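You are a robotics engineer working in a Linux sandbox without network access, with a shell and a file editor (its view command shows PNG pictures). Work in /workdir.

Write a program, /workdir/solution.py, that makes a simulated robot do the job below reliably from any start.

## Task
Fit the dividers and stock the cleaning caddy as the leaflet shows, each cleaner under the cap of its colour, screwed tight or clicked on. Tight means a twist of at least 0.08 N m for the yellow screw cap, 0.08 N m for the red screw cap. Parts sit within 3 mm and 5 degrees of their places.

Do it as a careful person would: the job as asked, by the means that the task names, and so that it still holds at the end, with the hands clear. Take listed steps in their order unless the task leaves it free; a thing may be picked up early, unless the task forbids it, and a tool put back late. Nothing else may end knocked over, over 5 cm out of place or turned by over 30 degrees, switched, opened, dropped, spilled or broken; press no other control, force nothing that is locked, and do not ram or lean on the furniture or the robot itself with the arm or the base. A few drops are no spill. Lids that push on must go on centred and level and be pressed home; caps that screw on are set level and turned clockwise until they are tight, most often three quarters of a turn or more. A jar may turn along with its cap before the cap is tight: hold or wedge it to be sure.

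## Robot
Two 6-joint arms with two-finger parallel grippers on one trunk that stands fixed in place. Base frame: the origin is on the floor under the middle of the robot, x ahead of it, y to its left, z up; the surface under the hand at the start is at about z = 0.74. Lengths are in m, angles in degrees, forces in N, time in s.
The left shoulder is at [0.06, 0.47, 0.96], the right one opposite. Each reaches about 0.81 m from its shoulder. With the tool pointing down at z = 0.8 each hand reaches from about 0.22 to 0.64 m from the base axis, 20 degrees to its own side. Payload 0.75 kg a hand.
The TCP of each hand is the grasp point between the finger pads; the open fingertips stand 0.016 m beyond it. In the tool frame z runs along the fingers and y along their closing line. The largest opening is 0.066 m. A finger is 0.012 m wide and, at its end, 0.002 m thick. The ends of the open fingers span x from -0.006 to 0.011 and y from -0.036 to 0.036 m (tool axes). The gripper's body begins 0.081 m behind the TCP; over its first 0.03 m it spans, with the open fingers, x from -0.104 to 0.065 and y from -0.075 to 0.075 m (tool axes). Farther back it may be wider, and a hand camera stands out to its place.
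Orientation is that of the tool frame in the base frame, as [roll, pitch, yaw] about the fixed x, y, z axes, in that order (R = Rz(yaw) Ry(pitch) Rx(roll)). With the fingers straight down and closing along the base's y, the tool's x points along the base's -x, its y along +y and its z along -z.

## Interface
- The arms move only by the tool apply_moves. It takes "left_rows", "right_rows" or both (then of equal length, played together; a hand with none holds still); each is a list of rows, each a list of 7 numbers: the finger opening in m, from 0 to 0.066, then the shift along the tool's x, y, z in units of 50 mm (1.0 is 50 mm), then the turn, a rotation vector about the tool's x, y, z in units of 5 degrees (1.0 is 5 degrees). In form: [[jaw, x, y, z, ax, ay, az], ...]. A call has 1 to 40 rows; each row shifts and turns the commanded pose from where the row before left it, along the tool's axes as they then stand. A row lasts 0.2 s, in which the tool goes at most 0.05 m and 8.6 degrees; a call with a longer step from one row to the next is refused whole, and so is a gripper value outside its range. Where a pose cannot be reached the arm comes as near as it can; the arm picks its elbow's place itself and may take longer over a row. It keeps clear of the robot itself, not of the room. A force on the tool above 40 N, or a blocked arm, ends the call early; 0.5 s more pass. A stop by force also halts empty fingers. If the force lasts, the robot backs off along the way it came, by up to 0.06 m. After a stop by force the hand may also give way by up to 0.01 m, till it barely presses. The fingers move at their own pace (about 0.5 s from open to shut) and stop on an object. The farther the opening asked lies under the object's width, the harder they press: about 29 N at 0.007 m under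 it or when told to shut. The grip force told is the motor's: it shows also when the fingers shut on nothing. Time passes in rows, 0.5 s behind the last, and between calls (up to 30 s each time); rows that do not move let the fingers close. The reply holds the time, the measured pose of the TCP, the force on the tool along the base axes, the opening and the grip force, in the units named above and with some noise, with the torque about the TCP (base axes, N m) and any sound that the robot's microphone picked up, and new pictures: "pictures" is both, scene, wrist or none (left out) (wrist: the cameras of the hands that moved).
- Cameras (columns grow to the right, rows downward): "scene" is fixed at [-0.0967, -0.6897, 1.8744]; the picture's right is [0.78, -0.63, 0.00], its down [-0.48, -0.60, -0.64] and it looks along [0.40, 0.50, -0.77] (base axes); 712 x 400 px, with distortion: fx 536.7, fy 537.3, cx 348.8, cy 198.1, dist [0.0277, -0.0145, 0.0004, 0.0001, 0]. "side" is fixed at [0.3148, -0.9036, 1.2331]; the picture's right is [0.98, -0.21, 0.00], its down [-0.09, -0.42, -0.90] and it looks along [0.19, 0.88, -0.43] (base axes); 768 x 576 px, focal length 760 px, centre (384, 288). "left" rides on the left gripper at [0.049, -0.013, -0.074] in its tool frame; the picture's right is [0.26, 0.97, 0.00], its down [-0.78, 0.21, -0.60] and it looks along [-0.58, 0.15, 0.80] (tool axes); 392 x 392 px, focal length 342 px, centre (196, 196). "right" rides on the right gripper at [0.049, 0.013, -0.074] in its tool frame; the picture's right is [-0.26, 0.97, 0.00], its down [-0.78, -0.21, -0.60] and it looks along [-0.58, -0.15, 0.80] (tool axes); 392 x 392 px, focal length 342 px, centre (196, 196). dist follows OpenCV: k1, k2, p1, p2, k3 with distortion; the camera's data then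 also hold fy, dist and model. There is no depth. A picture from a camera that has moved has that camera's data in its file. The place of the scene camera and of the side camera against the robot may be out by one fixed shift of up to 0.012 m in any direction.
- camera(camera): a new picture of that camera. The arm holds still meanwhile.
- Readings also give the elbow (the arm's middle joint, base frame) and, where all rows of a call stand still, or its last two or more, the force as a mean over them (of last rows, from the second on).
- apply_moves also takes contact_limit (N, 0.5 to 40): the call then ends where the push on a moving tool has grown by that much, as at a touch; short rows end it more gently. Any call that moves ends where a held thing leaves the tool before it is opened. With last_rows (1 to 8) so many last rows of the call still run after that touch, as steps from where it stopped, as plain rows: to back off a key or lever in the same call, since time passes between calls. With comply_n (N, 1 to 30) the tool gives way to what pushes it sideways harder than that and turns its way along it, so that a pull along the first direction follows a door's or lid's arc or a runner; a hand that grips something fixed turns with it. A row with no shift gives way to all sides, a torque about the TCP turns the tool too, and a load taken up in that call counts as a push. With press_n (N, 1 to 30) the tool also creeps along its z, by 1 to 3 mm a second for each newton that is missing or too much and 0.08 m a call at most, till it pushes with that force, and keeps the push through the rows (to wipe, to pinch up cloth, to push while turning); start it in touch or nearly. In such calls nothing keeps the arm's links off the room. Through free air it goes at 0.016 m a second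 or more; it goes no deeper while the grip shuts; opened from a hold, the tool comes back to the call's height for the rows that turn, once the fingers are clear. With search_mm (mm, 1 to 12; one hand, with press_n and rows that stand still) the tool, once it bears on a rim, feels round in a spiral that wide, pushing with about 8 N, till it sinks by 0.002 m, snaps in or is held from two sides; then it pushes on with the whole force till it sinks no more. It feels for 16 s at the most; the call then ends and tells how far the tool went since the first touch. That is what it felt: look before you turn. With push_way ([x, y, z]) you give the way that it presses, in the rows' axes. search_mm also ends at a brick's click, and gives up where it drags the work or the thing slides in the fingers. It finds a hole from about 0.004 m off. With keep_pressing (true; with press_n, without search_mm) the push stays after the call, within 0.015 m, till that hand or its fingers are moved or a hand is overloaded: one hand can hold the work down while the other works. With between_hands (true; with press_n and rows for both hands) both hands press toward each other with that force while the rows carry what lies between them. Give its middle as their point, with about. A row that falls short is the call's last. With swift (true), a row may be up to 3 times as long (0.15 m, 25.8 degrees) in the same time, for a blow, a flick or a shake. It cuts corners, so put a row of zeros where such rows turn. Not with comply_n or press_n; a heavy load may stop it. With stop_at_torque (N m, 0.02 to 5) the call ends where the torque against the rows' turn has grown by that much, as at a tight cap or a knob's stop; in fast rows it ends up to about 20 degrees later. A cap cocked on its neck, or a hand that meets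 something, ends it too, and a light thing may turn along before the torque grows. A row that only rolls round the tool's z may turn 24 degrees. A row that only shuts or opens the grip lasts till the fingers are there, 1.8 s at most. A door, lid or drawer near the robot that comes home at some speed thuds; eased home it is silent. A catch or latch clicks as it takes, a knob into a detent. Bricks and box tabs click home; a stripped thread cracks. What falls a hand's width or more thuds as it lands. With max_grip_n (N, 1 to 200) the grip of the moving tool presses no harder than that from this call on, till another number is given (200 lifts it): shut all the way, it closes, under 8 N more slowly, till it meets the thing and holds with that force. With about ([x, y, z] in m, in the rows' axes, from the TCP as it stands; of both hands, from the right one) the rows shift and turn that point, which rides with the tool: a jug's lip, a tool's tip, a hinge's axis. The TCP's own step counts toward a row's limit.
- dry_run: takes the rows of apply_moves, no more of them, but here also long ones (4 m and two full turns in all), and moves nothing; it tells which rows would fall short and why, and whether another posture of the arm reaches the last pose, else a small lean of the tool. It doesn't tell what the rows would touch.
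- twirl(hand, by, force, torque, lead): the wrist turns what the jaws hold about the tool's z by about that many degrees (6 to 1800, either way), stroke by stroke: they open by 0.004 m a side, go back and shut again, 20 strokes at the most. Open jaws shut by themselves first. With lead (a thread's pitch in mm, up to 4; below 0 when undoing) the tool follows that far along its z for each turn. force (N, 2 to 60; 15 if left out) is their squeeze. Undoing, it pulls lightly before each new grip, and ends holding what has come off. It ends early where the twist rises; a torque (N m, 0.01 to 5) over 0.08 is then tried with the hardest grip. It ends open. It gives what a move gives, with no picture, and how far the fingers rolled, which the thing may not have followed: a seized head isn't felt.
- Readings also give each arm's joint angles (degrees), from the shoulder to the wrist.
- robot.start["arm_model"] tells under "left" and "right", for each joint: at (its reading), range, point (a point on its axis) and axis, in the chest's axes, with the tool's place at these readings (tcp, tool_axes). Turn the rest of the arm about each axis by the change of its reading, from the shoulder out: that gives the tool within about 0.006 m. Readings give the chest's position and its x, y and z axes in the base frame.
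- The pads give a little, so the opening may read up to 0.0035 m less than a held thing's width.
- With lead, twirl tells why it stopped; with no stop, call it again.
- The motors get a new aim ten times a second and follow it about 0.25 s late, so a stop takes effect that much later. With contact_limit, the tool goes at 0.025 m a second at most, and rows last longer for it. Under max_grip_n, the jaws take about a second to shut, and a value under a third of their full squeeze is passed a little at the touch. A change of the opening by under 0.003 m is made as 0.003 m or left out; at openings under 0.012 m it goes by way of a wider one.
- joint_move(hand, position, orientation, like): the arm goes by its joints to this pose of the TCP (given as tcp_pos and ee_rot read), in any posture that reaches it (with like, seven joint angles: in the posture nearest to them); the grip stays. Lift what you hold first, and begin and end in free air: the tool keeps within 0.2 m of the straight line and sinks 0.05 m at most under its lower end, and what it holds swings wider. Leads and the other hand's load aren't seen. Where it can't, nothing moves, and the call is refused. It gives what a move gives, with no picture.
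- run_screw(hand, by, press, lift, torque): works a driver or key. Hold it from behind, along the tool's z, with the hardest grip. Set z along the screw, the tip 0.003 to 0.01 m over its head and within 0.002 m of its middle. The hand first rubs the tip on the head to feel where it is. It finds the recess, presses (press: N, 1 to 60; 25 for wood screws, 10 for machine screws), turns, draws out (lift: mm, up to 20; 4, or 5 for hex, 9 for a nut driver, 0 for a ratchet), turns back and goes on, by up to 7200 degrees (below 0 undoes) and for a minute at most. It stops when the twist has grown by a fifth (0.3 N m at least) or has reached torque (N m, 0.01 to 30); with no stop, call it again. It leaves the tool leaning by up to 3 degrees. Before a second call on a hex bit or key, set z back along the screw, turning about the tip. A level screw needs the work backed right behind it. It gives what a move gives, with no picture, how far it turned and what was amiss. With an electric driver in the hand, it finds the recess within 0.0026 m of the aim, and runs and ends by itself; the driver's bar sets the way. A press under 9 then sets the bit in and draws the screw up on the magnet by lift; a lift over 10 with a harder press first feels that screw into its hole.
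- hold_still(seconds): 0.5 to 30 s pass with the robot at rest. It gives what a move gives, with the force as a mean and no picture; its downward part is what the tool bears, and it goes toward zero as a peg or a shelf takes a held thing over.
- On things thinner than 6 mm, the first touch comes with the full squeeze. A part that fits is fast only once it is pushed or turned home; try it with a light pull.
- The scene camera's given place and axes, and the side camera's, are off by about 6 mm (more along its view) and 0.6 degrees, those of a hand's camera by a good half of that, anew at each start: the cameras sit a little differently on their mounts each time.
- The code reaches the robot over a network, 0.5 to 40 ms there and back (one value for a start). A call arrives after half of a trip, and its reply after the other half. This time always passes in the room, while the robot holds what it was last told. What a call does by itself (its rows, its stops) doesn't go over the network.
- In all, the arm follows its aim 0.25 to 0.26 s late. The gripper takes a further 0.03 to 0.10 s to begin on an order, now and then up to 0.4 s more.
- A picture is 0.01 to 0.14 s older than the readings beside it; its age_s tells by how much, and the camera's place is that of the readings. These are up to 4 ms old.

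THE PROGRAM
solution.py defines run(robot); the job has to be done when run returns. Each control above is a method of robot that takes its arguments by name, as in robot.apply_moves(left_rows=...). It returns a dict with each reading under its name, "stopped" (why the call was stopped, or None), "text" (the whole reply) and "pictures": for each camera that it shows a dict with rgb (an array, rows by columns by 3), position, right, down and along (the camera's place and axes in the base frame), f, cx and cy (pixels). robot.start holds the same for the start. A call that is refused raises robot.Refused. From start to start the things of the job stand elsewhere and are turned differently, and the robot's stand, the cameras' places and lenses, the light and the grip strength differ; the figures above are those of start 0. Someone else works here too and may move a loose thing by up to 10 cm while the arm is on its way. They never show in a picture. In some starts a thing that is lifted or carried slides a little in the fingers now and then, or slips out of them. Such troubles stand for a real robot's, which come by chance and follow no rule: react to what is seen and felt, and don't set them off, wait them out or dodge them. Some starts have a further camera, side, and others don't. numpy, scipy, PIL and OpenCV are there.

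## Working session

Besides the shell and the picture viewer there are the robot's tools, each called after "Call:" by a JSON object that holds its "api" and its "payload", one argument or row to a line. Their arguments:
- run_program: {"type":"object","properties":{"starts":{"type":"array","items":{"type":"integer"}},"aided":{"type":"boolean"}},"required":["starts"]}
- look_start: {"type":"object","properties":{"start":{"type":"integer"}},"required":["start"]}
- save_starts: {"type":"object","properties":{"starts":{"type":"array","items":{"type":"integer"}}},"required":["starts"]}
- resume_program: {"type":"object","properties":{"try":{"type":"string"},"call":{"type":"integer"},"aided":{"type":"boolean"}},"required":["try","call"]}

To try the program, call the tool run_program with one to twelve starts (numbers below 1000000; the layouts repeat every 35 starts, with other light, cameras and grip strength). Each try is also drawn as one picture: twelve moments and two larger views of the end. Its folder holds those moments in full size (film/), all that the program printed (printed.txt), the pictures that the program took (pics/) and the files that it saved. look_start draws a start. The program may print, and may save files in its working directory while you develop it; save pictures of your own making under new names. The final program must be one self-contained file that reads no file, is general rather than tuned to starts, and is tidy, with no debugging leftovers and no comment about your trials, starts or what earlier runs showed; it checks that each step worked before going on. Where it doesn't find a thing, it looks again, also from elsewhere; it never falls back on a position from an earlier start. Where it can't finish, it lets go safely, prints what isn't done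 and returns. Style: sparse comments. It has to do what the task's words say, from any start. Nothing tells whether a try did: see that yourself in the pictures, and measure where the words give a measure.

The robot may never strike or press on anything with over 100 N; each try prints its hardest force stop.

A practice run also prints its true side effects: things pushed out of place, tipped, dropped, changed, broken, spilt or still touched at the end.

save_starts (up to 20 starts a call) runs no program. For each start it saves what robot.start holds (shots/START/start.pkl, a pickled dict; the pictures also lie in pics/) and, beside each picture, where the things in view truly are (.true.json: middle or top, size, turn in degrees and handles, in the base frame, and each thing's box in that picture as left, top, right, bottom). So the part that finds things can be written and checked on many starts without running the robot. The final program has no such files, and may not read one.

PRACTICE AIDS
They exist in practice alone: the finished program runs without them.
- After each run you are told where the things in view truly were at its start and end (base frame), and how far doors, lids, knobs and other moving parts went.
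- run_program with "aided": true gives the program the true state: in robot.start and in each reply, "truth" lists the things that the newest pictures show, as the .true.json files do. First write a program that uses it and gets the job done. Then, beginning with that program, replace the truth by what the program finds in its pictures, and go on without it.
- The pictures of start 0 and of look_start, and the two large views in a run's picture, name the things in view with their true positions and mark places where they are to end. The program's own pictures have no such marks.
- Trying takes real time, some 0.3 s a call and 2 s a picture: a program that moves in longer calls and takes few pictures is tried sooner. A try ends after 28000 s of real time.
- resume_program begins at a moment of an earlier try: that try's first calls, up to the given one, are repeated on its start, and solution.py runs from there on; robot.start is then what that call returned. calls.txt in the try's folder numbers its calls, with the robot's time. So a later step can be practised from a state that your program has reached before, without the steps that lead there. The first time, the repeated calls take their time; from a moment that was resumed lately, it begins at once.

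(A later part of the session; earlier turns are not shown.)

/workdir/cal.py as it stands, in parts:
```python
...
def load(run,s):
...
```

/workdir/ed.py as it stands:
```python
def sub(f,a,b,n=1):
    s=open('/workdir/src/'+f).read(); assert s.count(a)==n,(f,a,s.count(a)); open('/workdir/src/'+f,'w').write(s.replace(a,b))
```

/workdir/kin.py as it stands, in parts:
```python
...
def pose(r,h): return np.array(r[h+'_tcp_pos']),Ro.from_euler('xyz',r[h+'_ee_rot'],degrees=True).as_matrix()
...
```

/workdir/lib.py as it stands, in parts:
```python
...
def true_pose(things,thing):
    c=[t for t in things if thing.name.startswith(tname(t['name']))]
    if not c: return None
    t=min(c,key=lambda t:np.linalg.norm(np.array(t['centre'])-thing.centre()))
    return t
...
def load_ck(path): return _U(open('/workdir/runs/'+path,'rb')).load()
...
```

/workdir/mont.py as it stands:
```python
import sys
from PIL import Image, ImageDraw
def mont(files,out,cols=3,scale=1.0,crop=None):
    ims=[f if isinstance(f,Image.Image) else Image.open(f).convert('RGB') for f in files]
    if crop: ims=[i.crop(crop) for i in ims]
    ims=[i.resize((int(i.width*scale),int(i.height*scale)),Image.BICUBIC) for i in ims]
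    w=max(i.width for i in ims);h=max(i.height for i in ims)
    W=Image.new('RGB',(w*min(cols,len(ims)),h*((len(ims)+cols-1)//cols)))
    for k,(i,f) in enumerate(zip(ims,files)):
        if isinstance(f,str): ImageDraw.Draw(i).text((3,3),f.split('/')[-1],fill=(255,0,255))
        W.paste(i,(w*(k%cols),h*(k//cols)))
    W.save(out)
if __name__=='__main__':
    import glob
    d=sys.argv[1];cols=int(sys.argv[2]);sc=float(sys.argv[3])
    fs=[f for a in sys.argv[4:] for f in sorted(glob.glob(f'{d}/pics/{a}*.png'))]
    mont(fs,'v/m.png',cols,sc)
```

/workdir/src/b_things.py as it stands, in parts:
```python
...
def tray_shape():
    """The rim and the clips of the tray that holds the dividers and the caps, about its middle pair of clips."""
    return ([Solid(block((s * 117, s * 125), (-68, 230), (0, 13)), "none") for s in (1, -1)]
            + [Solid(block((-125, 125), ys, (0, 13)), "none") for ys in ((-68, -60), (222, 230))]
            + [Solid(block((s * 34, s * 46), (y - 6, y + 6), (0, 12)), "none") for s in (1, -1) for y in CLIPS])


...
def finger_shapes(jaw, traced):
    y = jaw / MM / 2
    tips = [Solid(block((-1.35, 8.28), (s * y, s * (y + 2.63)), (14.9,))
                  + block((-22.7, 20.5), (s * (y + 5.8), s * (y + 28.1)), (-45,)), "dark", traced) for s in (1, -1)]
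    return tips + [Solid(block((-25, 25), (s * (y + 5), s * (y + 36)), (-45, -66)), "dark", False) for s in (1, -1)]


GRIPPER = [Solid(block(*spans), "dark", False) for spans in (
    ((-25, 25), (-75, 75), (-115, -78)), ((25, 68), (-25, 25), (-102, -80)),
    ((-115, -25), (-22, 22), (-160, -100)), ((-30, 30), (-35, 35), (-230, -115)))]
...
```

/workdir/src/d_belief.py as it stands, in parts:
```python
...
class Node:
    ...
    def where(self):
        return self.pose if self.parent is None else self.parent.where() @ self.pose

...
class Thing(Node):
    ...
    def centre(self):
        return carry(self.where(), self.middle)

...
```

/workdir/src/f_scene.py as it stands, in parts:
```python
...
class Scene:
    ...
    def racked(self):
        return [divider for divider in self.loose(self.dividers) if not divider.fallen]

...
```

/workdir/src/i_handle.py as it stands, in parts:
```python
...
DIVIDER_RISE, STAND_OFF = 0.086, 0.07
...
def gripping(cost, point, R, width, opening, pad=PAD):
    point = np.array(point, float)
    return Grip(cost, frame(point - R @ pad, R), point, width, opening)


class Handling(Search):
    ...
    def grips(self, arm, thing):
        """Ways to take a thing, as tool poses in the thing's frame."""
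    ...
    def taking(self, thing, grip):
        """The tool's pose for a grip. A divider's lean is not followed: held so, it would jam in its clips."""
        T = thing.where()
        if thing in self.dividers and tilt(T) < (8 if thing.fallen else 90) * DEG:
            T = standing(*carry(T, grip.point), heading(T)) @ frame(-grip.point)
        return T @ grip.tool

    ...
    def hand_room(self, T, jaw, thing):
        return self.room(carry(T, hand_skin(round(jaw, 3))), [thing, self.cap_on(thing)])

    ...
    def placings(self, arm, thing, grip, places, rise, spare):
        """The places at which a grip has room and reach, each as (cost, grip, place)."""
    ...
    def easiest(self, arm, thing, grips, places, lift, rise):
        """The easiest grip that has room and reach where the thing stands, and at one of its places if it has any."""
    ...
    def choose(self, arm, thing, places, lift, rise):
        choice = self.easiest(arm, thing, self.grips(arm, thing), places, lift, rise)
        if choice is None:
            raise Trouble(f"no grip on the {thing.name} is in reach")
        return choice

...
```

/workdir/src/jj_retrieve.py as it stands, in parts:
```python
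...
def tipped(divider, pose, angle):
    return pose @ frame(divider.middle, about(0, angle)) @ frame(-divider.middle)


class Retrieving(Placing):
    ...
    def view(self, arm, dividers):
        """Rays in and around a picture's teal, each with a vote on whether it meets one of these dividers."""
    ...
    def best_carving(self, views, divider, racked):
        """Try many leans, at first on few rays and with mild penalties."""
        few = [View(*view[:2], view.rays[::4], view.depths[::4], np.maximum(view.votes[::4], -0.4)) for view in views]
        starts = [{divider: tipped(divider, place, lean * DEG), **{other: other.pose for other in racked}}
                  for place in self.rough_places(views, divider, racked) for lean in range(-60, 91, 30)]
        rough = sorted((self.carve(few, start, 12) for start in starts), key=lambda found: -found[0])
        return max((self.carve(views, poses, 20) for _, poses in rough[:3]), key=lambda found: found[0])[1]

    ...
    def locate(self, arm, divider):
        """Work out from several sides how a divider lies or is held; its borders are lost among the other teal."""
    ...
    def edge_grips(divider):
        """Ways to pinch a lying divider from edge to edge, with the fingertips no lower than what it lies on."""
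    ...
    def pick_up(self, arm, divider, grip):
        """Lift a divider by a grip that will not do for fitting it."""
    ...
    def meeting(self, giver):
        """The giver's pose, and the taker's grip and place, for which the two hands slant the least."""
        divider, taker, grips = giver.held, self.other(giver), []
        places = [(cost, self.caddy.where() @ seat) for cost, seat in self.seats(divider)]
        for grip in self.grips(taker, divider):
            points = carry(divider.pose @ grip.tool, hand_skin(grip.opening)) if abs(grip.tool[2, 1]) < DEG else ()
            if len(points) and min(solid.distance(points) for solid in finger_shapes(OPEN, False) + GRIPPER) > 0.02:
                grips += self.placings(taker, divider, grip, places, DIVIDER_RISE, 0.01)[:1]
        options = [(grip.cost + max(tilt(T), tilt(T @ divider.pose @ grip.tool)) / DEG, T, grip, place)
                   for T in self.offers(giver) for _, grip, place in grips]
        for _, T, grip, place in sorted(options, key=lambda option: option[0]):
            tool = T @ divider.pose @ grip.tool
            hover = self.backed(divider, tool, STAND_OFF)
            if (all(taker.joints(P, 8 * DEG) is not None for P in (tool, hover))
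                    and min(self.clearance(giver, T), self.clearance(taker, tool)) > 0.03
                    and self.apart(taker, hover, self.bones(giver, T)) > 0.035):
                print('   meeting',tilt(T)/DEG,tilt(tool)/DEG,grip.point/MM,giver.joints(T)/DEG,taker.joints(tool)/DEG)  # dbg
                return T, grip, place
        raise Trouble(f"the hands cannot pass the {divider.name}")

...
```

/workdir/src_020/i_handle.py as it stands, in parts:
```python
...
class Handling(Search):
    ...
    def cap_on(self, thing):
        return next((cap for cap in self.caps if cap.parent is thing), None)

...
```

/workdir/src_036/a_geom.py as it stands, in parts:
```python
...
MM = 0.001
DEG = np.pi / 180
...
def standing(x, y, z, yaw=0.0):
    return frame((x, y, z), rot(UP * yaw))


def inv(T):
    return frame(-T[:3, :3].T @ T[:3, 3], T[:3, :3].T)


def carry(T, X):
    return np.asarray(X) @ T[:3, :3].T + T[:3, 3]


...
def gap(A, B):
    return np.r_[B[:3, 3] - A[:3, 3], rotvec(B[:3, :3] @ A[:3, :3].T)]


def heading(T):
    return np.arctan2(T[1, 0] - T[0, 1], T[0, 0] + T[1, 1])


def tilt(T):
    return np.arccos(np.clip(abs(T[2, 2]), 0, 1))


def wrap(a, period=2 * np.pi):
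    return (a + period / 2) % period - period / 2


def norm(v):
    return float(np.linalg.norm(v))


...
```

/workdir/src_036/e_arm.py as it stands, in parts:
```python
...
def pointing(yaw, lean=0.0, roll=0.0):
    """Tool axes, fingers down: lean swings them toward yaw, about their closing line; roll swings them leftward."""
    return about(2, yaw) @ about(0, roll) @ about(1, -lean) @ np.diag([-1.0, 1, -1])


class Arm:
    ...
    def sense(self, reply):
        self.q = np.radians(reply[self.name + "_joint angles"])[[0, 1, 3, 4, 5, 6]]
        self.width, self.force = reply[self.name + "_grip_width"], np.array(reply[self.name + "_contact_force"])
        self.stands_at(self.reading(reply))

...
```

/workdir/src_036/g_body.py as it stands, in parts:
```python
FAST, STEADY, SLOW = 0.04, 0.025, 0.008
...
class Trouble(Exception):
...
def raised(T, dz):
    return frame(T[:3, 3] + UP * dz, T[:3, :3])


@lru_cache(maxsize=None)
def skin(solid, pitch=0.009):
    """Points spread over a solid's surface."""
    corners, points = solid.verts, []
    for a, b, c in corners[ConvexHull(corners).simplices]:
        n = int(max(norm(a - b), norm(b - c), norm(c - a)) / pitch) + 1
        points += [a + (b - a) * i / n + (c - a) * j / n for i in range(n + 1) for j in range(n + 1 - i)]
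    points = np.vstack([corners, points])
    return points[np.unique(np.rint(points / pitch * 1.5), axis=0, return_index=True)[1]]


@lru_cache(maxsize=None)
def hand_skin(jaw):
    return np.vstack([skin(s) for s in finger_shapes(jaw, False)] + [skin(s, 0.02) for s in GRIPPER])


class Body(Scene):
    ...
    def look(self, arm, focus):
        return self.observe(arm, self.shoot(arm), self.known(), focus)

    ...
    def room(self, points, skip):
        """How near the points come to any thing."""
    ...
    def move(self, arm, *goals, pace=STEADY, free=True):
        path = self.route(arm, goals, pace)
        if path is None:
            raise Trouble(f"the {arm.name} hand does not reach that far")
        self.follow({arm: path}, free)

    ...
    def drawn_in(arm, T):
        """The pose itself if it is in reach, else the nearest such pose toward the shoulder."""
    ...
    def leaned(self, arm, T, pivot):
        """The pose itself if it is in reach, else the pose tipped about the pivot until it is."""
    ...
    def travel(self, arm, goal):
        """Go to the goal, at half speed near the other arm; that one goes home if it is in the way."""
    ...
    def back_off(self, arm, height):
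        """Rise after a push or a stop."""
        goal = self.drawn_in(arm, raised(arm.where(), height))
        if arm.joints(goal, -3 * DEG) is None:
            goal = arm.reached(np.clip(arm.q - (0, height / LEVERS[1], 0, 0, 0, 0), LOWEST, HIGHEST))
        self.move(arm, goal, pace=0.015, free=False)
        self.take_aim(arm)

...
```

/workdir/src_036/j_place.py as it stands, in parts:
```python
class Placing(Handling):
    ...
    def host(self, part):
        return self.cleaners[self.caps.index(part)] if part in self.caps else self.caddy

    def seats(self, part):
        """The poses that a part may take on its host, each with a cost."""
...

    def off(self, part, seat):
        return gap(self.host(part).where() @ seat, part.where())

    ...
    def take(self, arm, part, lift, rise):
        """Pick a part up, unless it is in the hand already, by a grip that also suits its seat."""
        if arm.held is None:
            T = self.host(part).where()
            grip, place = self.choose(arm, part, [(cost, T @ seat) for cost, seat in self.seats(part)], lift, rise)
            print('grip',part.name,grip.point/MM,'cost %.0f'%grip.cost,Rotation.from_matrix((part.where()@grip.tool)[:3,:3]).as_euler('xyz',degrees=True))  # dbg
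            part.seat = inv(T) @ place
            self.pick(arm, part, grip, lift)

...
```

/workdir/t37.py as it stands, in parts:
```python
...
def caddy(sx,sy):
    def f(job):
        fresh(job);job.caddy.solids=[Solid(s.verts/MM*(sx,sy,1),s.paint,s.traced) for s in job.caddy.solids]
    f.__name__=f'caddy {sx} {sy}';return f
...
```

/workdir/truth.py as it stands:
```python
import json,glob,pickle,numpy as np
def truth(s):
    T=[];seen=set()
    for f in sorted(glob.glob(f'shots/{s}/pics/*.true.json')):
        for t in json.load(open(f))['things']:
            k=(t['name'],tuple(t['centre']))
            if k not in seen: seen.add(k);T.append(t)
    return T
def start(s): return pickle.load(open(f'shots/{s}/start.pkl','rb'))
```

```bash
cd /workdir; cat src/d_belief.py; cat devrun.py; cat x1.py; echo ------; cat x5.py; echo -----; cat t51.py; echo ----; cat lib.py; cat build.py
```

```text
SLIP = np.array([4 * MM, 0.7 * MM, 6 * MM, 1.5 * DEG, 6 * DEG, 1.5 * DEG])


def lever(R, p):
    """Maps a shift, and a turn about p, both in the axes R, to a twist about the base origin."""
    return np.block([[R, skew(p) @ R], [np.zeros((3, 3)), R]])


class Belief:
    """A Kalman filter over the errors of both arms, of their cameras and of every thing's pose."""

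    def __init__(self):
        self.P, self.members = np.zeros((0, 0)), []

    def enrol(self, member, sigmas):
        first = len(self.P)
        self.P = block_diag(self.P, np.diag(sigmas ** 2))
        self.members.append(member)
        return np.arange(first, len(self.P))

    def fade(self, slots, keep, sigmas):
        self.P[slots] *= keep
        self.P[:, slots] *= keep
        self.P[slots, slots] += sigmas ** 2

    def between(self, camera, node):
        """The node's pose in the camera, how the errors bear on it, and its covariance."""
        C, T = camera.where(), node.where()
        G = np.linalg.solve(lever(C[:3, :3], T[:3, 3]), node.jacobian() - camera.jacobian())
        return inv(C) @ T, G, G @ self.P @ G.T + np.diag(spread(0.1, 0.1, 0.05, 0.05) ** 2)

    def fuse(self, G, S, fit):
        PG, H = self.P @ G.T, fit.information
        change = PG @ np.linalg.solve(S, fit.step)
        self.P -= PG @ np.linalg.solve(np.eye(6) + H @ S, H) @ PG.T
        self.P = (self.P + self.P.T) / 2
        for member in self.members:
            member.correct(change[member.slots])


class Node:
    """An estimated pose, held in the frame of the hand or thing that carries it."""

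    label = (0, 0)

    def __init__(self, belief, name, solids=(), pose=None, parent=None, sigmas=np.zeros(6)):
        self.belief, self.name, self.solids, self.pose, self.parent = belief, name, solids, pose, parent
        self.slots = belief.enrol(self, sigmas)

    def where(self):
        return self.pose if self.parent is None else self.parent.where() @ self.pose

    def jacobian(self):
        J = np.zeros((6, len(self.belief.P))) if self.parent is None else self.parent.jacobian()
        axes = np.eye(3) if self.parent is None else self.parent.where()[:3, :3]
        J[:, self.slots] += lever(axes, self.where()[:3, 3])
        return J

    def correct(self, change):
        if self.pose is not None:
            self.pose = nudge(self.pose, change)

    def loosen(self, sigmas):
        self.belief.fade(self.slots, 1, sigmas)

    def slide(self, share, sigmas=SLIP):
        """Allow for a held thing's slip: it shifts between the pads and swings about the line through them."""
        B = np.linalg.inv(lever(np.eye(3), self.pose[:3, 3])) * sigmas * share
        self.belief.P[np.ix_(self.slots, self.slots)] += B @ B.T

    def put(self, pose, sigmas, parent=None):
        self.pose, self.parent = pose, parent
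        self.belief.fade(self.slots, 0, sigmas)

    def hand_to(self, parent):
        T, J, P = self.where(), self.jacobian(), self.belief.P
        if parent is None:
            M = np.linalg.solve(lever(np.eye(3), T[:3, 3]), J)
        else:
            M = np.linalg.solve(lever(parent.where()[:3, :3], T[:3, 3]), J - parent.jacobian())
            T = inv(parent.where()) @ T
        P[self.slots] = M @ P
        P[:, self.slots] = P @ M.T
        self.pose, self.parent = T, parent


class Thing(Node):
    def __init__(self, belief, name, kind, paint, solids):
        super().__init__(belief, name, solids)
        self.kind, self.paint, self.seat, self.origin = kind, paint, None, None
        self.fast = self.doubted = self.fallen = False
        corners = np.vstack([solid.verts for solid in solids])
        self.half, self.height = corners.max(0)[:2], corners[:, 2].max()
        if kind in ("can", "shaker"):
            self.label = 0.4 * self.height, 0.27 * self.height
        self.middle = UP * self.height / 2
        self.radius = np.linalg.norm(corners - self.middle, axis=1).max()

    def rides_on(self, carrier):
        return self.parent is carrier or isinstance(self.parent, Thing) and self.parent.rides_on(carrier)

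    def centre(self):
        return carry(self.where(), self.middle)

    def top(self):
        return carry(self.where(), UP * self.height)
import pickle,time,os,sys
from PIL import Image,ImageDraw
np.set_printoptions(suppress=True,linewidth=200,formatter={'float':lambda x:'%6.2f'%x})
U=np.repeat([MM,DEG],3)
_src=open('/workdir/lib.py').read();exec(_src[_src.index('def tname'):_src.index('class _U')])
class Logged:
    def __init__(s,robot,n=0): s.robot=robot;s.start=robot.start;s.Refused=robot.Refused;s.n=n;s.L=[('start',{},robot.start)];s.last=robot.start;s.truth={};s.note(robot.start)
    def note(s,r):
        s.last=r
    def __getattr__(s,name):
        def f(**kw):
            r=getattr(s.robot,name)(**kw);s.n+=1;s.L.append((name,kw,r));s.note(r)
            odd=[l for l in r['text'].split('\n') if l and not l.startswith(('left_','right_','chest','t:')) and 'joints allow' not in l and not(name=='camera' and 'png' in l)]
            if name!='camera':
                odd=[l for l in odd if not l.startswith(('stops so far','stopped:'))]
                hs=[h for h in('left','right') if h+'_rows' in kw or kw.get('hand')==h]
                print(f"[{s.n}] {r['t']:.0f}s",name if name!='apply_moves' else max(len(kw.get(h+'_rows',())) for h in hs),{k:v for k,v in kw.items() if 'rows' not in k and name!='joint_move' and k!='max_grip_n'} or '',*[f"{h[0]} {r[h+'_tcp_pos']} w{r[h+'_grip_width']} g{r[h+'_grasp_force']} F{r[h+'_contact_force']}" for h in hs],r['stopped'] or '',odd or '')
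            return r
        return f
def instrument(cls):
    obs,mv=cls.observe,cls.move
    def observe(s,arm,pic,things,focus):
        sh=obs(s,arm,pic,things,focus);print(f'   [{s.robot.n}] {arm.name} sees',' '.join(f"{t.name.replace(' ','_')[:10]}:{v:.2f}" for t,v in sh.items()))
        if SAVE:
            im=overlay(s,arm,pic,1.25);ImageDraw.Draw(im).text((3,3),f'{s.robot.n} {arm.name}',fill=(255,0,0));os.makedirs('ov',exist_ok=True);im.save(f'ov/{s.robot.n:03d}{arm.name[0]}.jpg',quality=90)
        return sh
    def move(s,arm,*goals,**kw):
        mv(s,arm,*goals,**kw);print('        miss',gap(goals[-1],arm.where())/U,'sag',arm.sag/DEG)
    cls.observe,cls.move=observe,move
SAVE=True
class _P(pickle.Pickler):
    def persistent_id(s,o):
        if isinstance(o,type) and globals().get(o.__name__) is o and o.__module__==_P.__module__: return o.__name__
        if isinstance(o,Logged): return 'None'
class _U(pickle.Unpickler):
    def persistent_load(s,n): return globals().get(n)
def checkpoint(job,tag):
    _P(open(f'ck_{tag}.pkl','wb')).dump((job.robot.n,job));print('=== checkpoint',tag,'call',job.robot.n)
def restore(robot,path):
    n,job=_U(open('/workdir/runs/'+path,'rb')).load();job.robot=Logged(robot,n);return job
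def dump(job):
    for k in range(0,len(job.robot.L),60): pickle.dump(job.robot.L[k:k+60],open('log_%04d.pkl'%k,'wb'))
def tr(job,*names):
    if 'truth' not in job.robot.start: return
    r=job.robot.robot.camera(camera='scene');job.robot.n+=1;job.robot.L.append(('camera',{},r))
    for t in r.get('truth',()):
        if any(n in t['name'] for n in names): print('      TRUE',*[v if k in('name','centre') else f'{k}={v}' for k,v in t.items() if k not in('box','size','handles')])

def judge(job):
    if 'truth' not in job.robot.start: return
    T={}
    for c in('scene','left','right'):
        r=job.robot.robot.camera(camera=c);job.robot.n+=1;job.robot.L.append(('camera',{},r))
        for t in r.get('truth',()): T[(t['name'],tuple(t['centre']))]=t
    c=[t for t in T.values() if 'caddy' in t['name']][0];F=standing(*c['centre'][:2],TABLE,c['yaw']*DEG)
    print('JUDGE caddy',c['centre'],c['yaw'],'est',job.caddy.centre(),heading(job.caddy.where())/DEG)
    for t in T.values():
        p=carry(inv(F),t['centre'])/MM
        if norm(p[:2])<130 and t is not c: print('JUDGE  %-18s'%t['name'],p,'yaw',int(wrap(t['yaw']-c['yaw'],360)),'tilt',t['tilt'],'foot',round((t['foot_top_z'][0]-TABLE)/MM))
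_attempt=Job.attempt
def attempt(s,step,thing):
    out=sys.stdout
    if step.__name__=='prepare': sys.stdout=open('quiet.txt','w')
    ok=_attempt(s,step,thing);sys.stdout=out
    print('===',step.__name__,thing.name,ok,'call',s.robot.n,'t',[r['t'] for _,_,r in s.robot.L if 't' in r][-1])
    return ok
Job.attempt=attempt
def run(robot):
    instrument(Job);job=Job(Logged(robot))
    try:
        undone=job.work();judge(job);print('UNDONE',undone)
    finally: dump(job)
------
# data for fallen things: the dev program lets things go on purpose, then takes views
def drop(job,arm,thing,rng):
    T=arm.where()
    if thing in job.dividers:
        far=rng.random()<0.4
        if far: job.move(arm,job.drawn_in(arm,raised(T,0.04)));T=arm.where()
        d=np.array([-rng.uniform(0.08,0.2),-rng.uniform(0,0.05),0]) if far else np.array([-rng.uniform(0,0.012),rng.uniform(-.005,.005),0])
        job.move(arm,job.drawn_in(arm,nudge(T,np.r_[d,0,0,rng.uniform(-1,1)*(0.4 if far else 0.1)])))
    else:
        k=job.cleaners.index(thing);p=np.array([[.45,-.1],[.3,-.3],[.6,-.1],[.34,-.45],[.45,-.2],[.53,-.38]][k])
        job.travel(arm,frame((*p,T[2,3]+0.01),T[:3,:3]));T=arm.where()
        for _ in range(20):
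            a=rng.uniform(0,6.3);G=nudge(T,np.r_[0,0,-0.02,np.cos(a)*.55,np.sin(a)*.55,0])
            if arm.joints(G,3*DEG) is not None: break
        job.move(arm,G)
    job.jaws(arm,OPEN);arm.held=None;thing.hand_to(None);job.stand(thing,TABLE+TRAY,spread(10,2,.2,10))
def run(robot):
    job=Job(Logged(robot));rng=np.random.default_rng(int(abs(robot.start['left_tcp_pos'][0])*1e4))
    job.attempt(job.prepare,job.caddy);job.attempt(job.fetch_caddy,job.caddy)
    for thing in job.dividers+job.cleaners:
        arm=job.hand_for(thing)
        try:
            job.travel(job.other(arm),job.home(job.other(arm)))
            if thing in job.dividers and thing is not job.dividers[0]: job.seek(arm,thing)
            job.take(arm,thing,0.04,0.08);drop(job,arm,thing,rng);job.come_clear()
        except Trouble as t:
            print('trouble',t);job.come_clear();continue
        tag=thing.name.replace(' ','_');r=job.robot.camera(camera='scene');tt=[t for t in r['truth'] if thing.name.startswith(t['name'])]
        c=thing.centre()
        if tt and thing in job.cleaners: c=tt[0]['centre']
        checkpoint(job,tag);V=[]
        for turn in (0,40,-40):
            job.travel(arm,job.overview(arm,*c[:2],turn));V.append(job.robot.camera(camera=arm.name))
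        pickle.dump((V,r['truth']),open(f'views_{tag}.pkl','wb'));print('DROP',tag,[(t['centre'],t['yaw'],t['tilt']) for t in tt])
        thing.pose=None
-----
from lib import *
ims=[]
for r,tag in [('3010','long_divider'),('3026','long_divider'),('3042','long_divider'),('3010','short_divider_1'),('3042','short_divider_1')]:
    n,job=load_ck(f'039_start{r}/ck_{tag}.pkl');V,T=pickle.load(open(f'runs/039_start{r}/views_{tag}.pkl','rb'))
    for t in job.things: t.fallen=False
    d=[t for t in job.dividers if t.name.replace(' ','_')==tag][0];d.fallen=True;arm=job.left
    if job.dividers[0].pose is None:
        t=[t for t in T if t['name']=='long divider'][0];job.dividers[0].pose=standing(*t['centre'][:2],.744,t['yaw']*DEG)
    class R:
        def camera(s,camera): v=V.pop(0);[a.sense(v) for a in job.arms if a.name+'_tcp_pos' in v];return v
    job.robot=R();t0=time.time();views=[job.view(arm,[d]+job.racked()) for _ in range(3)]
    score,poses=job.best_carving(views,d)
    print(r,tag,'score %.3f'%score,'%.1fs'%(time.time()-t0))
    for k,p in poses.items():
        k.pose=p;t=true_pose(T,k);print('   ',k.name,(k.centre()-t['centre'])/MM,'tilt %.0f / %s'%(tilt(p)/DEG,t['tilt']),'yaw %.0f'%wrap(np.arctan2(p[1,0],p[0,0])/DEG-t['yaw'],180))
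----
import glob,pickle,time,sys
import os
for _f in sorted(glob.glob('/workdir/'+os.environ.get('SRC','src')+'/*.py')): exec(compile(open(_f).read(),_f,'exec'))
import truth as TR
from PIL import Image
from mont import mont
np.set_printoptions(suppress=True,linewidth=200,formatter={'float':lambda x:'%6.2f'%x})
U=np.repeat([MM,DEG],3)
def tname(n):
    w=n.split()
    if n=='cleaning caddy': return 'caddy'
    if w[-1] in('cap','lid'): return w[0]+' cap'
    return n
def true_pose(things,thing):
    c=[t for t in things if thing.name.startswith(tname(t['name']))]
    if not c: return None
    t=min(c,key=lambda t:np.linalg.norm(np.array(t['centre'])-thing.centre()))
    return t
def errs(sc,things):
    for th in sc.known():
        t=true_pose(things,th)
        if t is None: continue
        per={'caddy':np.pi,'divider':np.pi,'bottle':np.pi/2}.get(th.kind)
        print('   %-16s'%th.name,(th.centre()-t['centre'])/MM,'%5.1f'%(wrap(heading(th.where())-t['yaw']*DEG,per)/DEG if per else 0),'sd',np.sqrt(np.diag(sc.belief.P)[th.slots])/U)
def overlay(sc,arm,pic,scale=1.5,things=None):
    im=cv2.resize(pic.rgb,None,fx=scale,fy=scale,interpolation=cv2.INTER_CUBIC);C=arm.camera.where()
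    arm.fingers.solids=finger_shapes(round(arm.width,4),True)
    for th in (things or sc.known())+[arm.fingers]:
        if th.pose is None: continue
        o=Outline(pic,th,inv(C)@th.where(),sc.pieces(C,th))
        if len(o.uv)==0: continue
        off,w=o.search(pic,3);good=((abs(off)<1.1)&(w>.08)).any(1)
        for uv,g in zip(o.uv,good): cv2.circle(im,tuple(int(x) for x in ((uv+.5)*scale-.5)*8),8,(255,0,255) if g else (0,255,255),-1,8,3)
    return Image.fromarray(im)
class Replay:
    Refused=KeyError
    def __init__(s,L): s.L=L;s.start=L[0][2];s.n=0
    def __getattr__(s,name):
        def f(**kw):
            s.n+=1;assert s.L[s.n][0]==name,(s.n,name,s.L[s.n][0]);return s.L[s.n][2]
        return f
def load_log(d): return sum((pickle.load(open(f,'rb')) for f in sorted(glob.glob(d+'/log*.pkl'))),[])
def truth_of(L):
    T={}
    for _,_,r in L:
        for t in r.get('truth',()): T[(t['name'],round(t['centre'][0],2) if t['name']=='short divider' else 0)]=t
    return list(T.values())
class _U(pickle.Unpickler):
    def persistent_load(s,n): return globals().get(n)
def load_ck(path): return _U(open('/workdir/runs/'+path,'rb')).load()
def load_at(run,n): return _U(open(f'/workdir/v/at_{run}_{n}.pkl','rb')).load()
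import glob,sys
def source(debug=True):
    s='\n\n'.join(open(f).read().rstrip()+'\n' for f in sorted(glob.glob('/workdir/src/*.py')))
    return s if debug else '\n'.join(l for l in s.split('\n') if not l.endswith('# dbg'))
if __name__=='__main__':
    s=source(len(sys.argv)>1)
    for extra in sys.argv[1:]: s+='\n\n'+open(extra).read()
    open('/workdir/solution.py','w').write(s);compile(s,'solution.py','exec');print(len(s.split('\n')),'lines')
```

```bash
cd /workdir; cat dry.py; ls runs | tail -20; ls runs/039_start3010 | head -40; cat g.sh s.sh; cat ed.py
```

```text
# python3 dry.py starts... : the whole job on perfect kinematics and sight; reports near misses
from lib import *
import io,contextlib,collections
class Fake:
    Refused=KeyError
class Dry(Job):
    def survey(s):
        T=TR.truth(s.n);T=list(T.values()) if isinstance(T,dict) else T;shorts=sorted([t for t in T if t['name'].startswith('short')],key=lambda t:-t['centre'][0])
        for th in s.things:
            t=shorts[int(th.name[-1])-1] if th.name.startswith('short') else [t for t in T if tname(t['name'])==th.name][0]
            th.pose=standing(*t['centre'][:2],t['foot_top_z'][0],t['yaw']*DEG)
        s.label_known=True;s.rack.pose=standing(*s.dividers[1].pose[:3,3],np.pi/2)
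        for k in range(4): s.follow({arm:s.way_to(arm,s.overview(arm,*SURVEY[arm.name][k])) for arm in s.arms})
    def follow(s,paths,free=True):
        who=[f for f in (sys._getframe(k).f_code.co_name for k in (1,2,3))]
        n=max(map(len,paths.values()));s.rows+=n+3
        for k in range(n):
            for arm,path in paths.items(): arm.q=path[min(k,len(path)-1)];arm.read=arm.chain(arm.q)[0];arm.width=arm.width if arm.held else arm.jaw
            for arm in paths:
                o=s.other(arm);pts=carry(arm.where(),np.vstack([hand_skin(round(arm.width,3)),s.load_skin(arm,0.01)]));loc=carry(inv(o.where()),pts)
                d=min(x.distance(loc) for x in finger_shapes(round(o.width,3),False)+GRIPPER)
                if d<0.015: print('NEAR',s.step,arm.name,k,n,round(d*1e3),'balls %.0f'%(s.apart(arm,arm.where())/MM),arm.where()[:3,3],o.where()[:3,3])
                if d<0.015: s.notes[(s.step,'ARM',arm.name,*who)]=min(round(d*1e3),s.notes.get((s.step,'ARM',arm.name,*who),99))
                if 'travel' in who or who[0]=='fetch_caddy':
                    d=s.room(pts,s.load_of(arm))
                    if d<0.004 and 'centre' not in s.step: s.notes[(s.step,'THING',arm.name,*who)]=min(round(d*1e3),s.notes.get((s.step,'THING',arm.name,*who),99))
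        for arm in paths:
            if norm(arm.where()[:3,3]-s.home(arm)[:3,3])<0.01 and who[1] in('bring','post'): s.notes[(s.step,'HOME',arm.name,*who)]=0
    def take_aim(s,arm): pass
    def shoot(s,arm): s.shots+=1
    def observe(s,arm,pic,things,focus):
        for t in s.things: t.doubted=False
        return {t:1 for t in s.things}
    def seek(s,arm,thing): s.travel(arm,s.overview(arm,*thing.centre()[:2]));s.observe(0,0,0,0)
    def slide_tray(s,shift):
        for t in [t for t in s.loose(s.caps) if t.pose[2,3]>.742]: t.pose=frame(shift)@t.pose
        Job.slide_tray(s,shift)
    def pick(s,arm,thing,grip,lift): s.w=grip.width;Job.pick(s,arm,thing,grip,lift)
    def jaws(s,arm,opening,**k): arm.jaw=min(opening,OPEN);arm.width=arm.jaw or s.w
    def press(s,*a): s.heard='snap';Job.press(s,*a)
    def call(s,control,**k):
        s.left.width=0.043;s.move(s.left,s.left.where()@frame(R=about(2,STROKE)));return {'stopped':'torque asked'}
    def attempt(s,step,thing): s.step=step.__name__+' '+thing.name;return Job.attempt(s,step,thing)
import lib;lib.tr=lambda *a:None
for n in map(int,sys.argv[1:]):
    r=Fake();r.start=TR.start(n);job=Dry(r);job.n=n;job.notes={};job.rows=job.shots=0;t0=time.time();out=io.StringIO()
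    with contextlib.redirect_stdout(out): undone=job.work()
    open(f'v/dry{n}.txt','w').write(out.getvalue())
    print(n,undone[:1],'rows',job.rows,'shots',job.shots,'%.0fs'%(time.time()-t0),[l for l in out.getvalue().split('\n') if 'trouble' in l][:3])
    for k,v in job.notes.items(): print('    ',*k,v)
035_start2029
035_start2033
036_start1005
036_start2029
036_start60
037_start3010
037_start3014
037_start3020
037_start3030
037_start3035
038_start3018
038_start3022
038_start3026
038_start3031
038_start3034
038_start3038
038_start3042
039_start3010
039_start3026
039_start3042
calls.txt
ck_blue_can.pkl
ck_green_shaker.pkl
ck_long_divider.pkl
ck_purple_shaker.pkl
ck_red_bottle.pkl
ck_short_divider_1.pkl
ck_short_divider_2.pkl
ck_yellow_bottle.pkl
film
film.png
pics
printed.txt
solution.py
views_blue_can.pkl
views_green_shaker.pkl
views_long_divider.pkl
views_purple_shaker.pkl
views_red_bottle.pkl
views_short_divider_1.pkl
views_short_divider_2.pkl
views_yellow_bottle.pkl
#!/bin/bash
grep -E "^===.*False|trouble|slipped|meet|heard|stopped|UNDONE|Error|${2:-xxxx}" runs/$1*/printed.txt | cut -c1-${3:-200}
#!/bin/bash
# s.sh RUN from to [width]
awk -v a=$2 -v b=$3 'match($0,/^ *\[[0-9]+\]/){s=substr($0,RSTART,RLENGTH);gsub(/[^0-9]/,"",s);n=s+0} n>=a&&n<=b' runs/$1*/printed.txt | grep -v "^        miss\|joint_move" | sed 's/  */ /g' | cut -c1-${4:-170}
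def sub(f,a,b,n=1):
    s=open('/workdir/src/'+f).read(); assert s.count(a)==n,(f,a,s.count(a)); open('/workdir/src/'+f,'w').write(s.replace(a,b))
```

```bash
cd /workdir; cat > t51.py <<'E'
from lib import *
def case(r,tag):
    n,job=load_ck(f'039_start{r}/ck_{tag}.pkl');V,T=pickle.load(open(f'runs/039_start{r}/views_{tag}.pkl','rb'))
    for t in job.things: t.fallen=False
    job.tray.solids=tray_shape();job.failed=[]
    d=[t for t in job.dividers if t.name.replace(' ','_')==tag][0];d.fallen=True;arm=job.left
    if job.dividers[0].pose is None:
        t=[t for t in T if t['name']=='long divider'][0];job.dividers[0].pose=standing(*t['centre'][:2],.744,t['yaw']*DEG)
    class R:
        def camera(s,camera): v=V.pop(0);[a.sense(v) for a in job.arms if a.name+'_tcp_pos' in v];return v
    job.robot=R();t0=time.time();views=[job.view(arm,[d]+job.racked()) for _ in range(3)]
    poses=job.best_carving(views,d,job.racked())
    print(r,tag,'%.1fs'%(time.time()-t0),'rack',job.rack.pose[:3,3],heading(job.rack.pose)/DEG)
    for k,p in poses.items():
        k.pose=p;t=true_pose(T,k);print('   ',k.name,(k.centre()-t['centre'])/MM,'tilt %.0f / %s'%(tilt(p)/DEG,t['tilt']),'yaw %.0f'%wrap(np.arctan2(p[1,0],p[0,0])/DEG-t['yaw'],180),'in rack',carry(inv(job.rack.pose),k.centre())/MM)
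    if d.pose[2,2]<0: d.pose=tipped(d,d.pose,np.pi)
    places=[(c,job.caddy.where()@s) for c,s in job.seats(d)]
    for name,g,p in (('direct',job.grips(arm,d),places),('face',job.grips(arm,d),[]),('edge',job.edge_grips(d),[])):
        t0=time.time();c=job.easiest(arm,d,list(g),p,.04,DIVIDER_RISE)
        print('      ',name,c and (round(c[0].cost),c[0].point/MM,job.taking(d,c[0])[:3,2]),'%.1fs'%(time.time()-t0))
    return job,d
if __name__=='__main__':
  for r,tag in [('3010','long_divider'),('3026','long_divider'),('3042','long_divider'),('3010','short_divider_1'),('3042','short_divider_1')]: case(r,tag)
E
python3 t51.py
```

```text
3010 long_divider 4.9s rack [  0.63   0.17   0.74] 90.01398075905253
    long divider [  4.21   1.23   0.88] tilt 11 / 10 yaw -0 in rack [ -2.15 -37.79  40.44]
    short divider 1 [  5.36  -2.21   0.63] tilt 0 / 0 yaw -0 in rack [  0.41   5.06  28.16]
    short divider 2 [  5.92   1.32   0.36] tilt 0 / 0 yaw -0 in rack [ -0.05  44.49  27.86]
       direct (63, array([ 55.00,   0.00,  45.00]), array([  0.26,  -0.24,  -0.94])) 0.2s
       face (60, array([ 91.80,   0.00,  45.00]), array([  0.16,  -0.40,  -0.90])) 0.1s
       edge None 0.0s
3026 long_divider 5.0s rack [  0.63   0.17   0.74] 89.86258428663503
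    long divider [  0.33  -2.93   4.34] tilt 25 / 20 yaw 1 in rack [  3.09  -6.38  31.34]
    short divider 1 [  3.10  -2.36  -0.01] tilt 0 / 4 yaw 1 in rack [ -3.37   2.82  27.99]
    short divider 2 [  2.45  -3.38   0.12] tilt 1 / 0 yaw 1 in rack [ -3.49  42.48  28.04]
       direct (10, array([ 82.00,   0.00,  45.00]), array([  0.42,   0.01,  -0.91])) 0.3s
       face (0, array([  0.00,   0.00,  45.00]), array([  0.42,   0.01,  -0.91])) 0.0s
       edge None 0.1s
3042 long_divider 5.0s rack [  0.63   0.17   0.74] 90.22085676725214
    long divider [  8.92   2.65   0.37] tilt 1 / 0 yaw -0 in rack [  3.54 -35.88  28.37]
    short divider 1 [  7.95   2.44   0.04] tilt 0 / 0 yaw 0 in rack [  3.49   4.09  28.00]
    short divider 2 [  8.19   2.99   0.12] tilt 0 / 0 yaw 1 in rack [  3.20  43.85  28.03]
       direct (34, array([ 70.00,   0.00,  45.00]), array([  0.17,  -0.34,  -0.93])) 0.1s
       face (34, array([ 70.00,   0.00,  45.00]), array([  0.17,  -0.34,  -0.93])) 0.1s
       edge None 0.0s
3010 short_divider_1 5.0s rack [  0.63   0.17   0.74] 90.00632217661885
    short divider 1 [  2.31   3.22   5.11] tilt 61 / 57 yaw 0 in rack [ 12.73  19.73  21.68]
    long divider [  2.79   1.44  -0.05] tilt 0 / 0 yaw 0 in rack [ -4.05 -29.74  27.58]
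    short divider 2 [  9.68   3.17   0.29] tilt 0 / 0 yaw -0 in rack [  1.69  43.36  27.85]
       direct None 0.1s
       face None 0.1s
       edge (7, array([-19.40,   0.00,  27.95]), array([  0.42,   0.00,  -0.91])) 0.1s
3042 short_divider_1 5.0s rack [  0.63   0.18   0.74] 91.67139018426438
    short divider 1 [  5.19   3.53   0.06] tilt 37 / 35 yaw 0 in rack [ -3.04  26.09  24.00]
    long divider [  6.75   4.73  -0.00] tilt 0 / 0 yaw 0 in rack [ -0.75 -39.56  28.00]
    short divider 2 [  7.90   4.33  -0.09] tilt 0 / 4 yaw 1 in rack [  0.17  40.29  27.84]
       direct (22, array([-18.00,   0.00,  45.00]), array([  0.45,  -0.02,  -0.89])) 0.4s
       face (22, array([ 18.00,   0.00,  45.00]), array([  0.45,  -0.02,  -0.89])) 0.1s
       edge None 0.1s
```

View /workdir/start0/pics/000_scene.png

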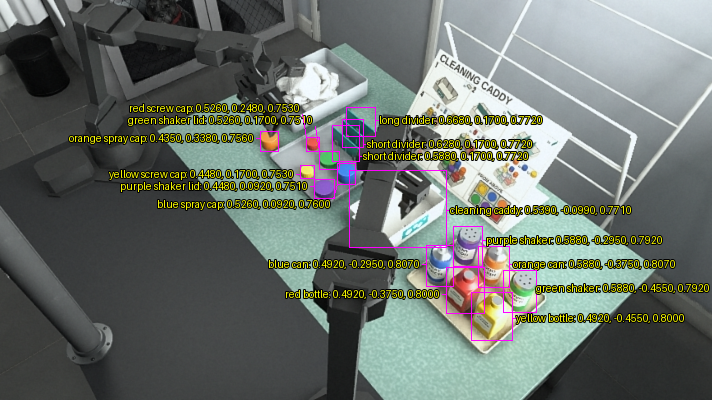

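```bash
cd /workdir; cat > e1.py <<'E'
from ed import sub
sub('g_body.py','''def hand_skin(jaw):
    return np.vstack([skin(s) for s in finger_shapes(jaw, False)] + [skin(s, 0.02) for s in GRIPPER])''','''def hand_skin(jaw, pitch=0.009):
    return np.vstack([skin(s, pitch) for s in finger_shapes(jaw, False)] + [skin(s, 0.02) for s in GRIPPER])''')
sub('g_body.py','def skin(solid, pitch=0.009):','def skin(solid, pitch):')
sub('i_handle.py','''        return self.room(carry(T, hand_skin(round(jaw, 3))), [thing, self.cap_on(thing)])''',
'''        points = hand_skin(round(jaw, 3), 0.004 if thing in self.dividers else 0.009)
        return self.room(carry(T, points), [thing, self.cap_on(thing)])''')
sub('j_place.py','''    def off(self, part, seat):''','''    def places(self, part):
        return [(cost, self.host(part).where() @ seat) for cost, seat in self.seats(part)]

    def seated(self, divider):
        """Its ends are hidden by the walls, which also hold them: what counts is its height and its face."""
        offs = [gap(np.eye(4), inv(place) @ divider.where()) for _, place in self.places(divider)]
        return divider.parent not in self.arms and any(
            abs(off[0]) < 0.012 and abs(off[1]) < 4.5 * MM and off[2] < 4 * MM and norm(off[3:]) < 5 * DEG
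            for off in offs)

    def off(self, part, seat):''')
sub('j_place.py','''            T = self.host(part).where()
            grip, place = self.choose(arm, part, [(cost, T @ seat) for cost, seat in self.seats(part)], lift, rise)
''','''            grip, place = self.choose(arm, part, self.places(part), lift, rise)
''')
sub('j_place.py','part.seat = inv(T) @ place','part.seat = inv(self.host(part).where()) @ place')
sub('jj_retrieve.py','''        places = [(cost, self.caddy.where() @ seat) for cost, seat in self.seats(divider)]
''','')
sub('jj_retrieve.py','self.placings(taker, divider, grip, places, DIVIDER_RISE, 0.01)','self.placings(taker, divider, grip, self.places(divider), DIVIDER_RISE, 0.01)')
open('src/jj_retrieve.py','a').write('''
    def comb(self, arm, divider):
        """Run the fingers along a standing divider, to push aside one that leans on it."""
        T = divider.where()
        end = np.sign((arm.shoulder - T[:3, 3]) @ T[:3, 0])
        R, arm.jaw = pointing(np.pi * (end > 0), 20 * DEG), 0.014
        start, stop = (T @ gripping(0, MM * np.array([end * x, 0, 31]), R, 0, 0).tool for x in (98, 28))
        start, stop = (self.leaned(arm, tool, tool[:3, 3]) for tool in (start, stop))
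        self.travel(arm, self.drawn_in(arm, raised(start, 0.06)))
        self.look(arm, [divider])
        self.move(arm, start, stop, pace=SLOW, free=False)
        self.back_off(arm, 0.06)

    def retrieve(self, divider):
        """Get a hand on a fallen divider; where its twin stands in the way, that one is taken in its stead."""
        for _ in range(3):
            self.locate(self.left, divider)
            if self.seated(divider):
                return
            for arm in self.arms:
                if self.easiest(arm, divider, self.grips(arm, divider), self.places(divider), 0.04, DIVIDER_RISE):
                    return self.take(arm, divider, 0.04, DIVIDER_RISE)
            for arm in self.arms:
                choice = self.easiest(arm, divider, [*self.grips(arm, divider), *self.edge_grips(divider)], [], 0.02, 0)
                if choice:
                    return self.pick_up(arm, divider, choice[0])
            if not self.racked():
                break
            twin = self.racked()[0]
            if divider is self.dividers[1] and self.easiest(self.left, twin, self.grips(self.left, twin), self.places(divider), 0.04, DIVIDER_RISE):
                self.dividers[1:] = twin, divider
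                return
            self.comb(self.left, twin)
        raise Trouble(f"no grip on the {divider.name} is in reach")
''')
E
python3 e1.py; grep -n "skin(" src/*.py | grep -v "def "
```

```text
src/g_body.py:26:    return np.vstack([skin(s, pitch) for s in finger_shapes(jaw, False)] + [skin(s, 0.02) for s in GRIPPER])
src/g_body.py:64:        balls = np.vstack([balls, np.insert(self.load_skin(arm, 0.03), 3, 0.008, axis=1)])
src/g_body.py:93:        points = [carry(T, skin(solid, pitch)) for thing, T in poses.items() for solid in thing.solids]
src/g_body.py:98:        hand = hand_skin(round(arm.width if arm.held else arm.jaw, 3))
src/g_body.py:99:        points = carry(T, np.vstack([hand, self.load_skin(arm, 0.015)]))
src/i_handle.py:63:        points = hand_skin(round(jaw, 3), 0.004 if thing in self.dividers else 0.009)
src/j_place.py:60:        points = np.vstack([carry(T, skin(solid, 0.015)) for thing, T in watched.items() for solid in thing.solids])
src/jj_retrieve.py:164:            points = carry(divider.pose @ grip.tool, hand_skin(grip.opening)) if abs(grip.tool[2, 1]) < DEG else ()
src/k_caps.py:16:                room = min(self.room(carry(T, hand_skin(OPEN)), [cap, self.host(cap)]) for T in poses)
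```

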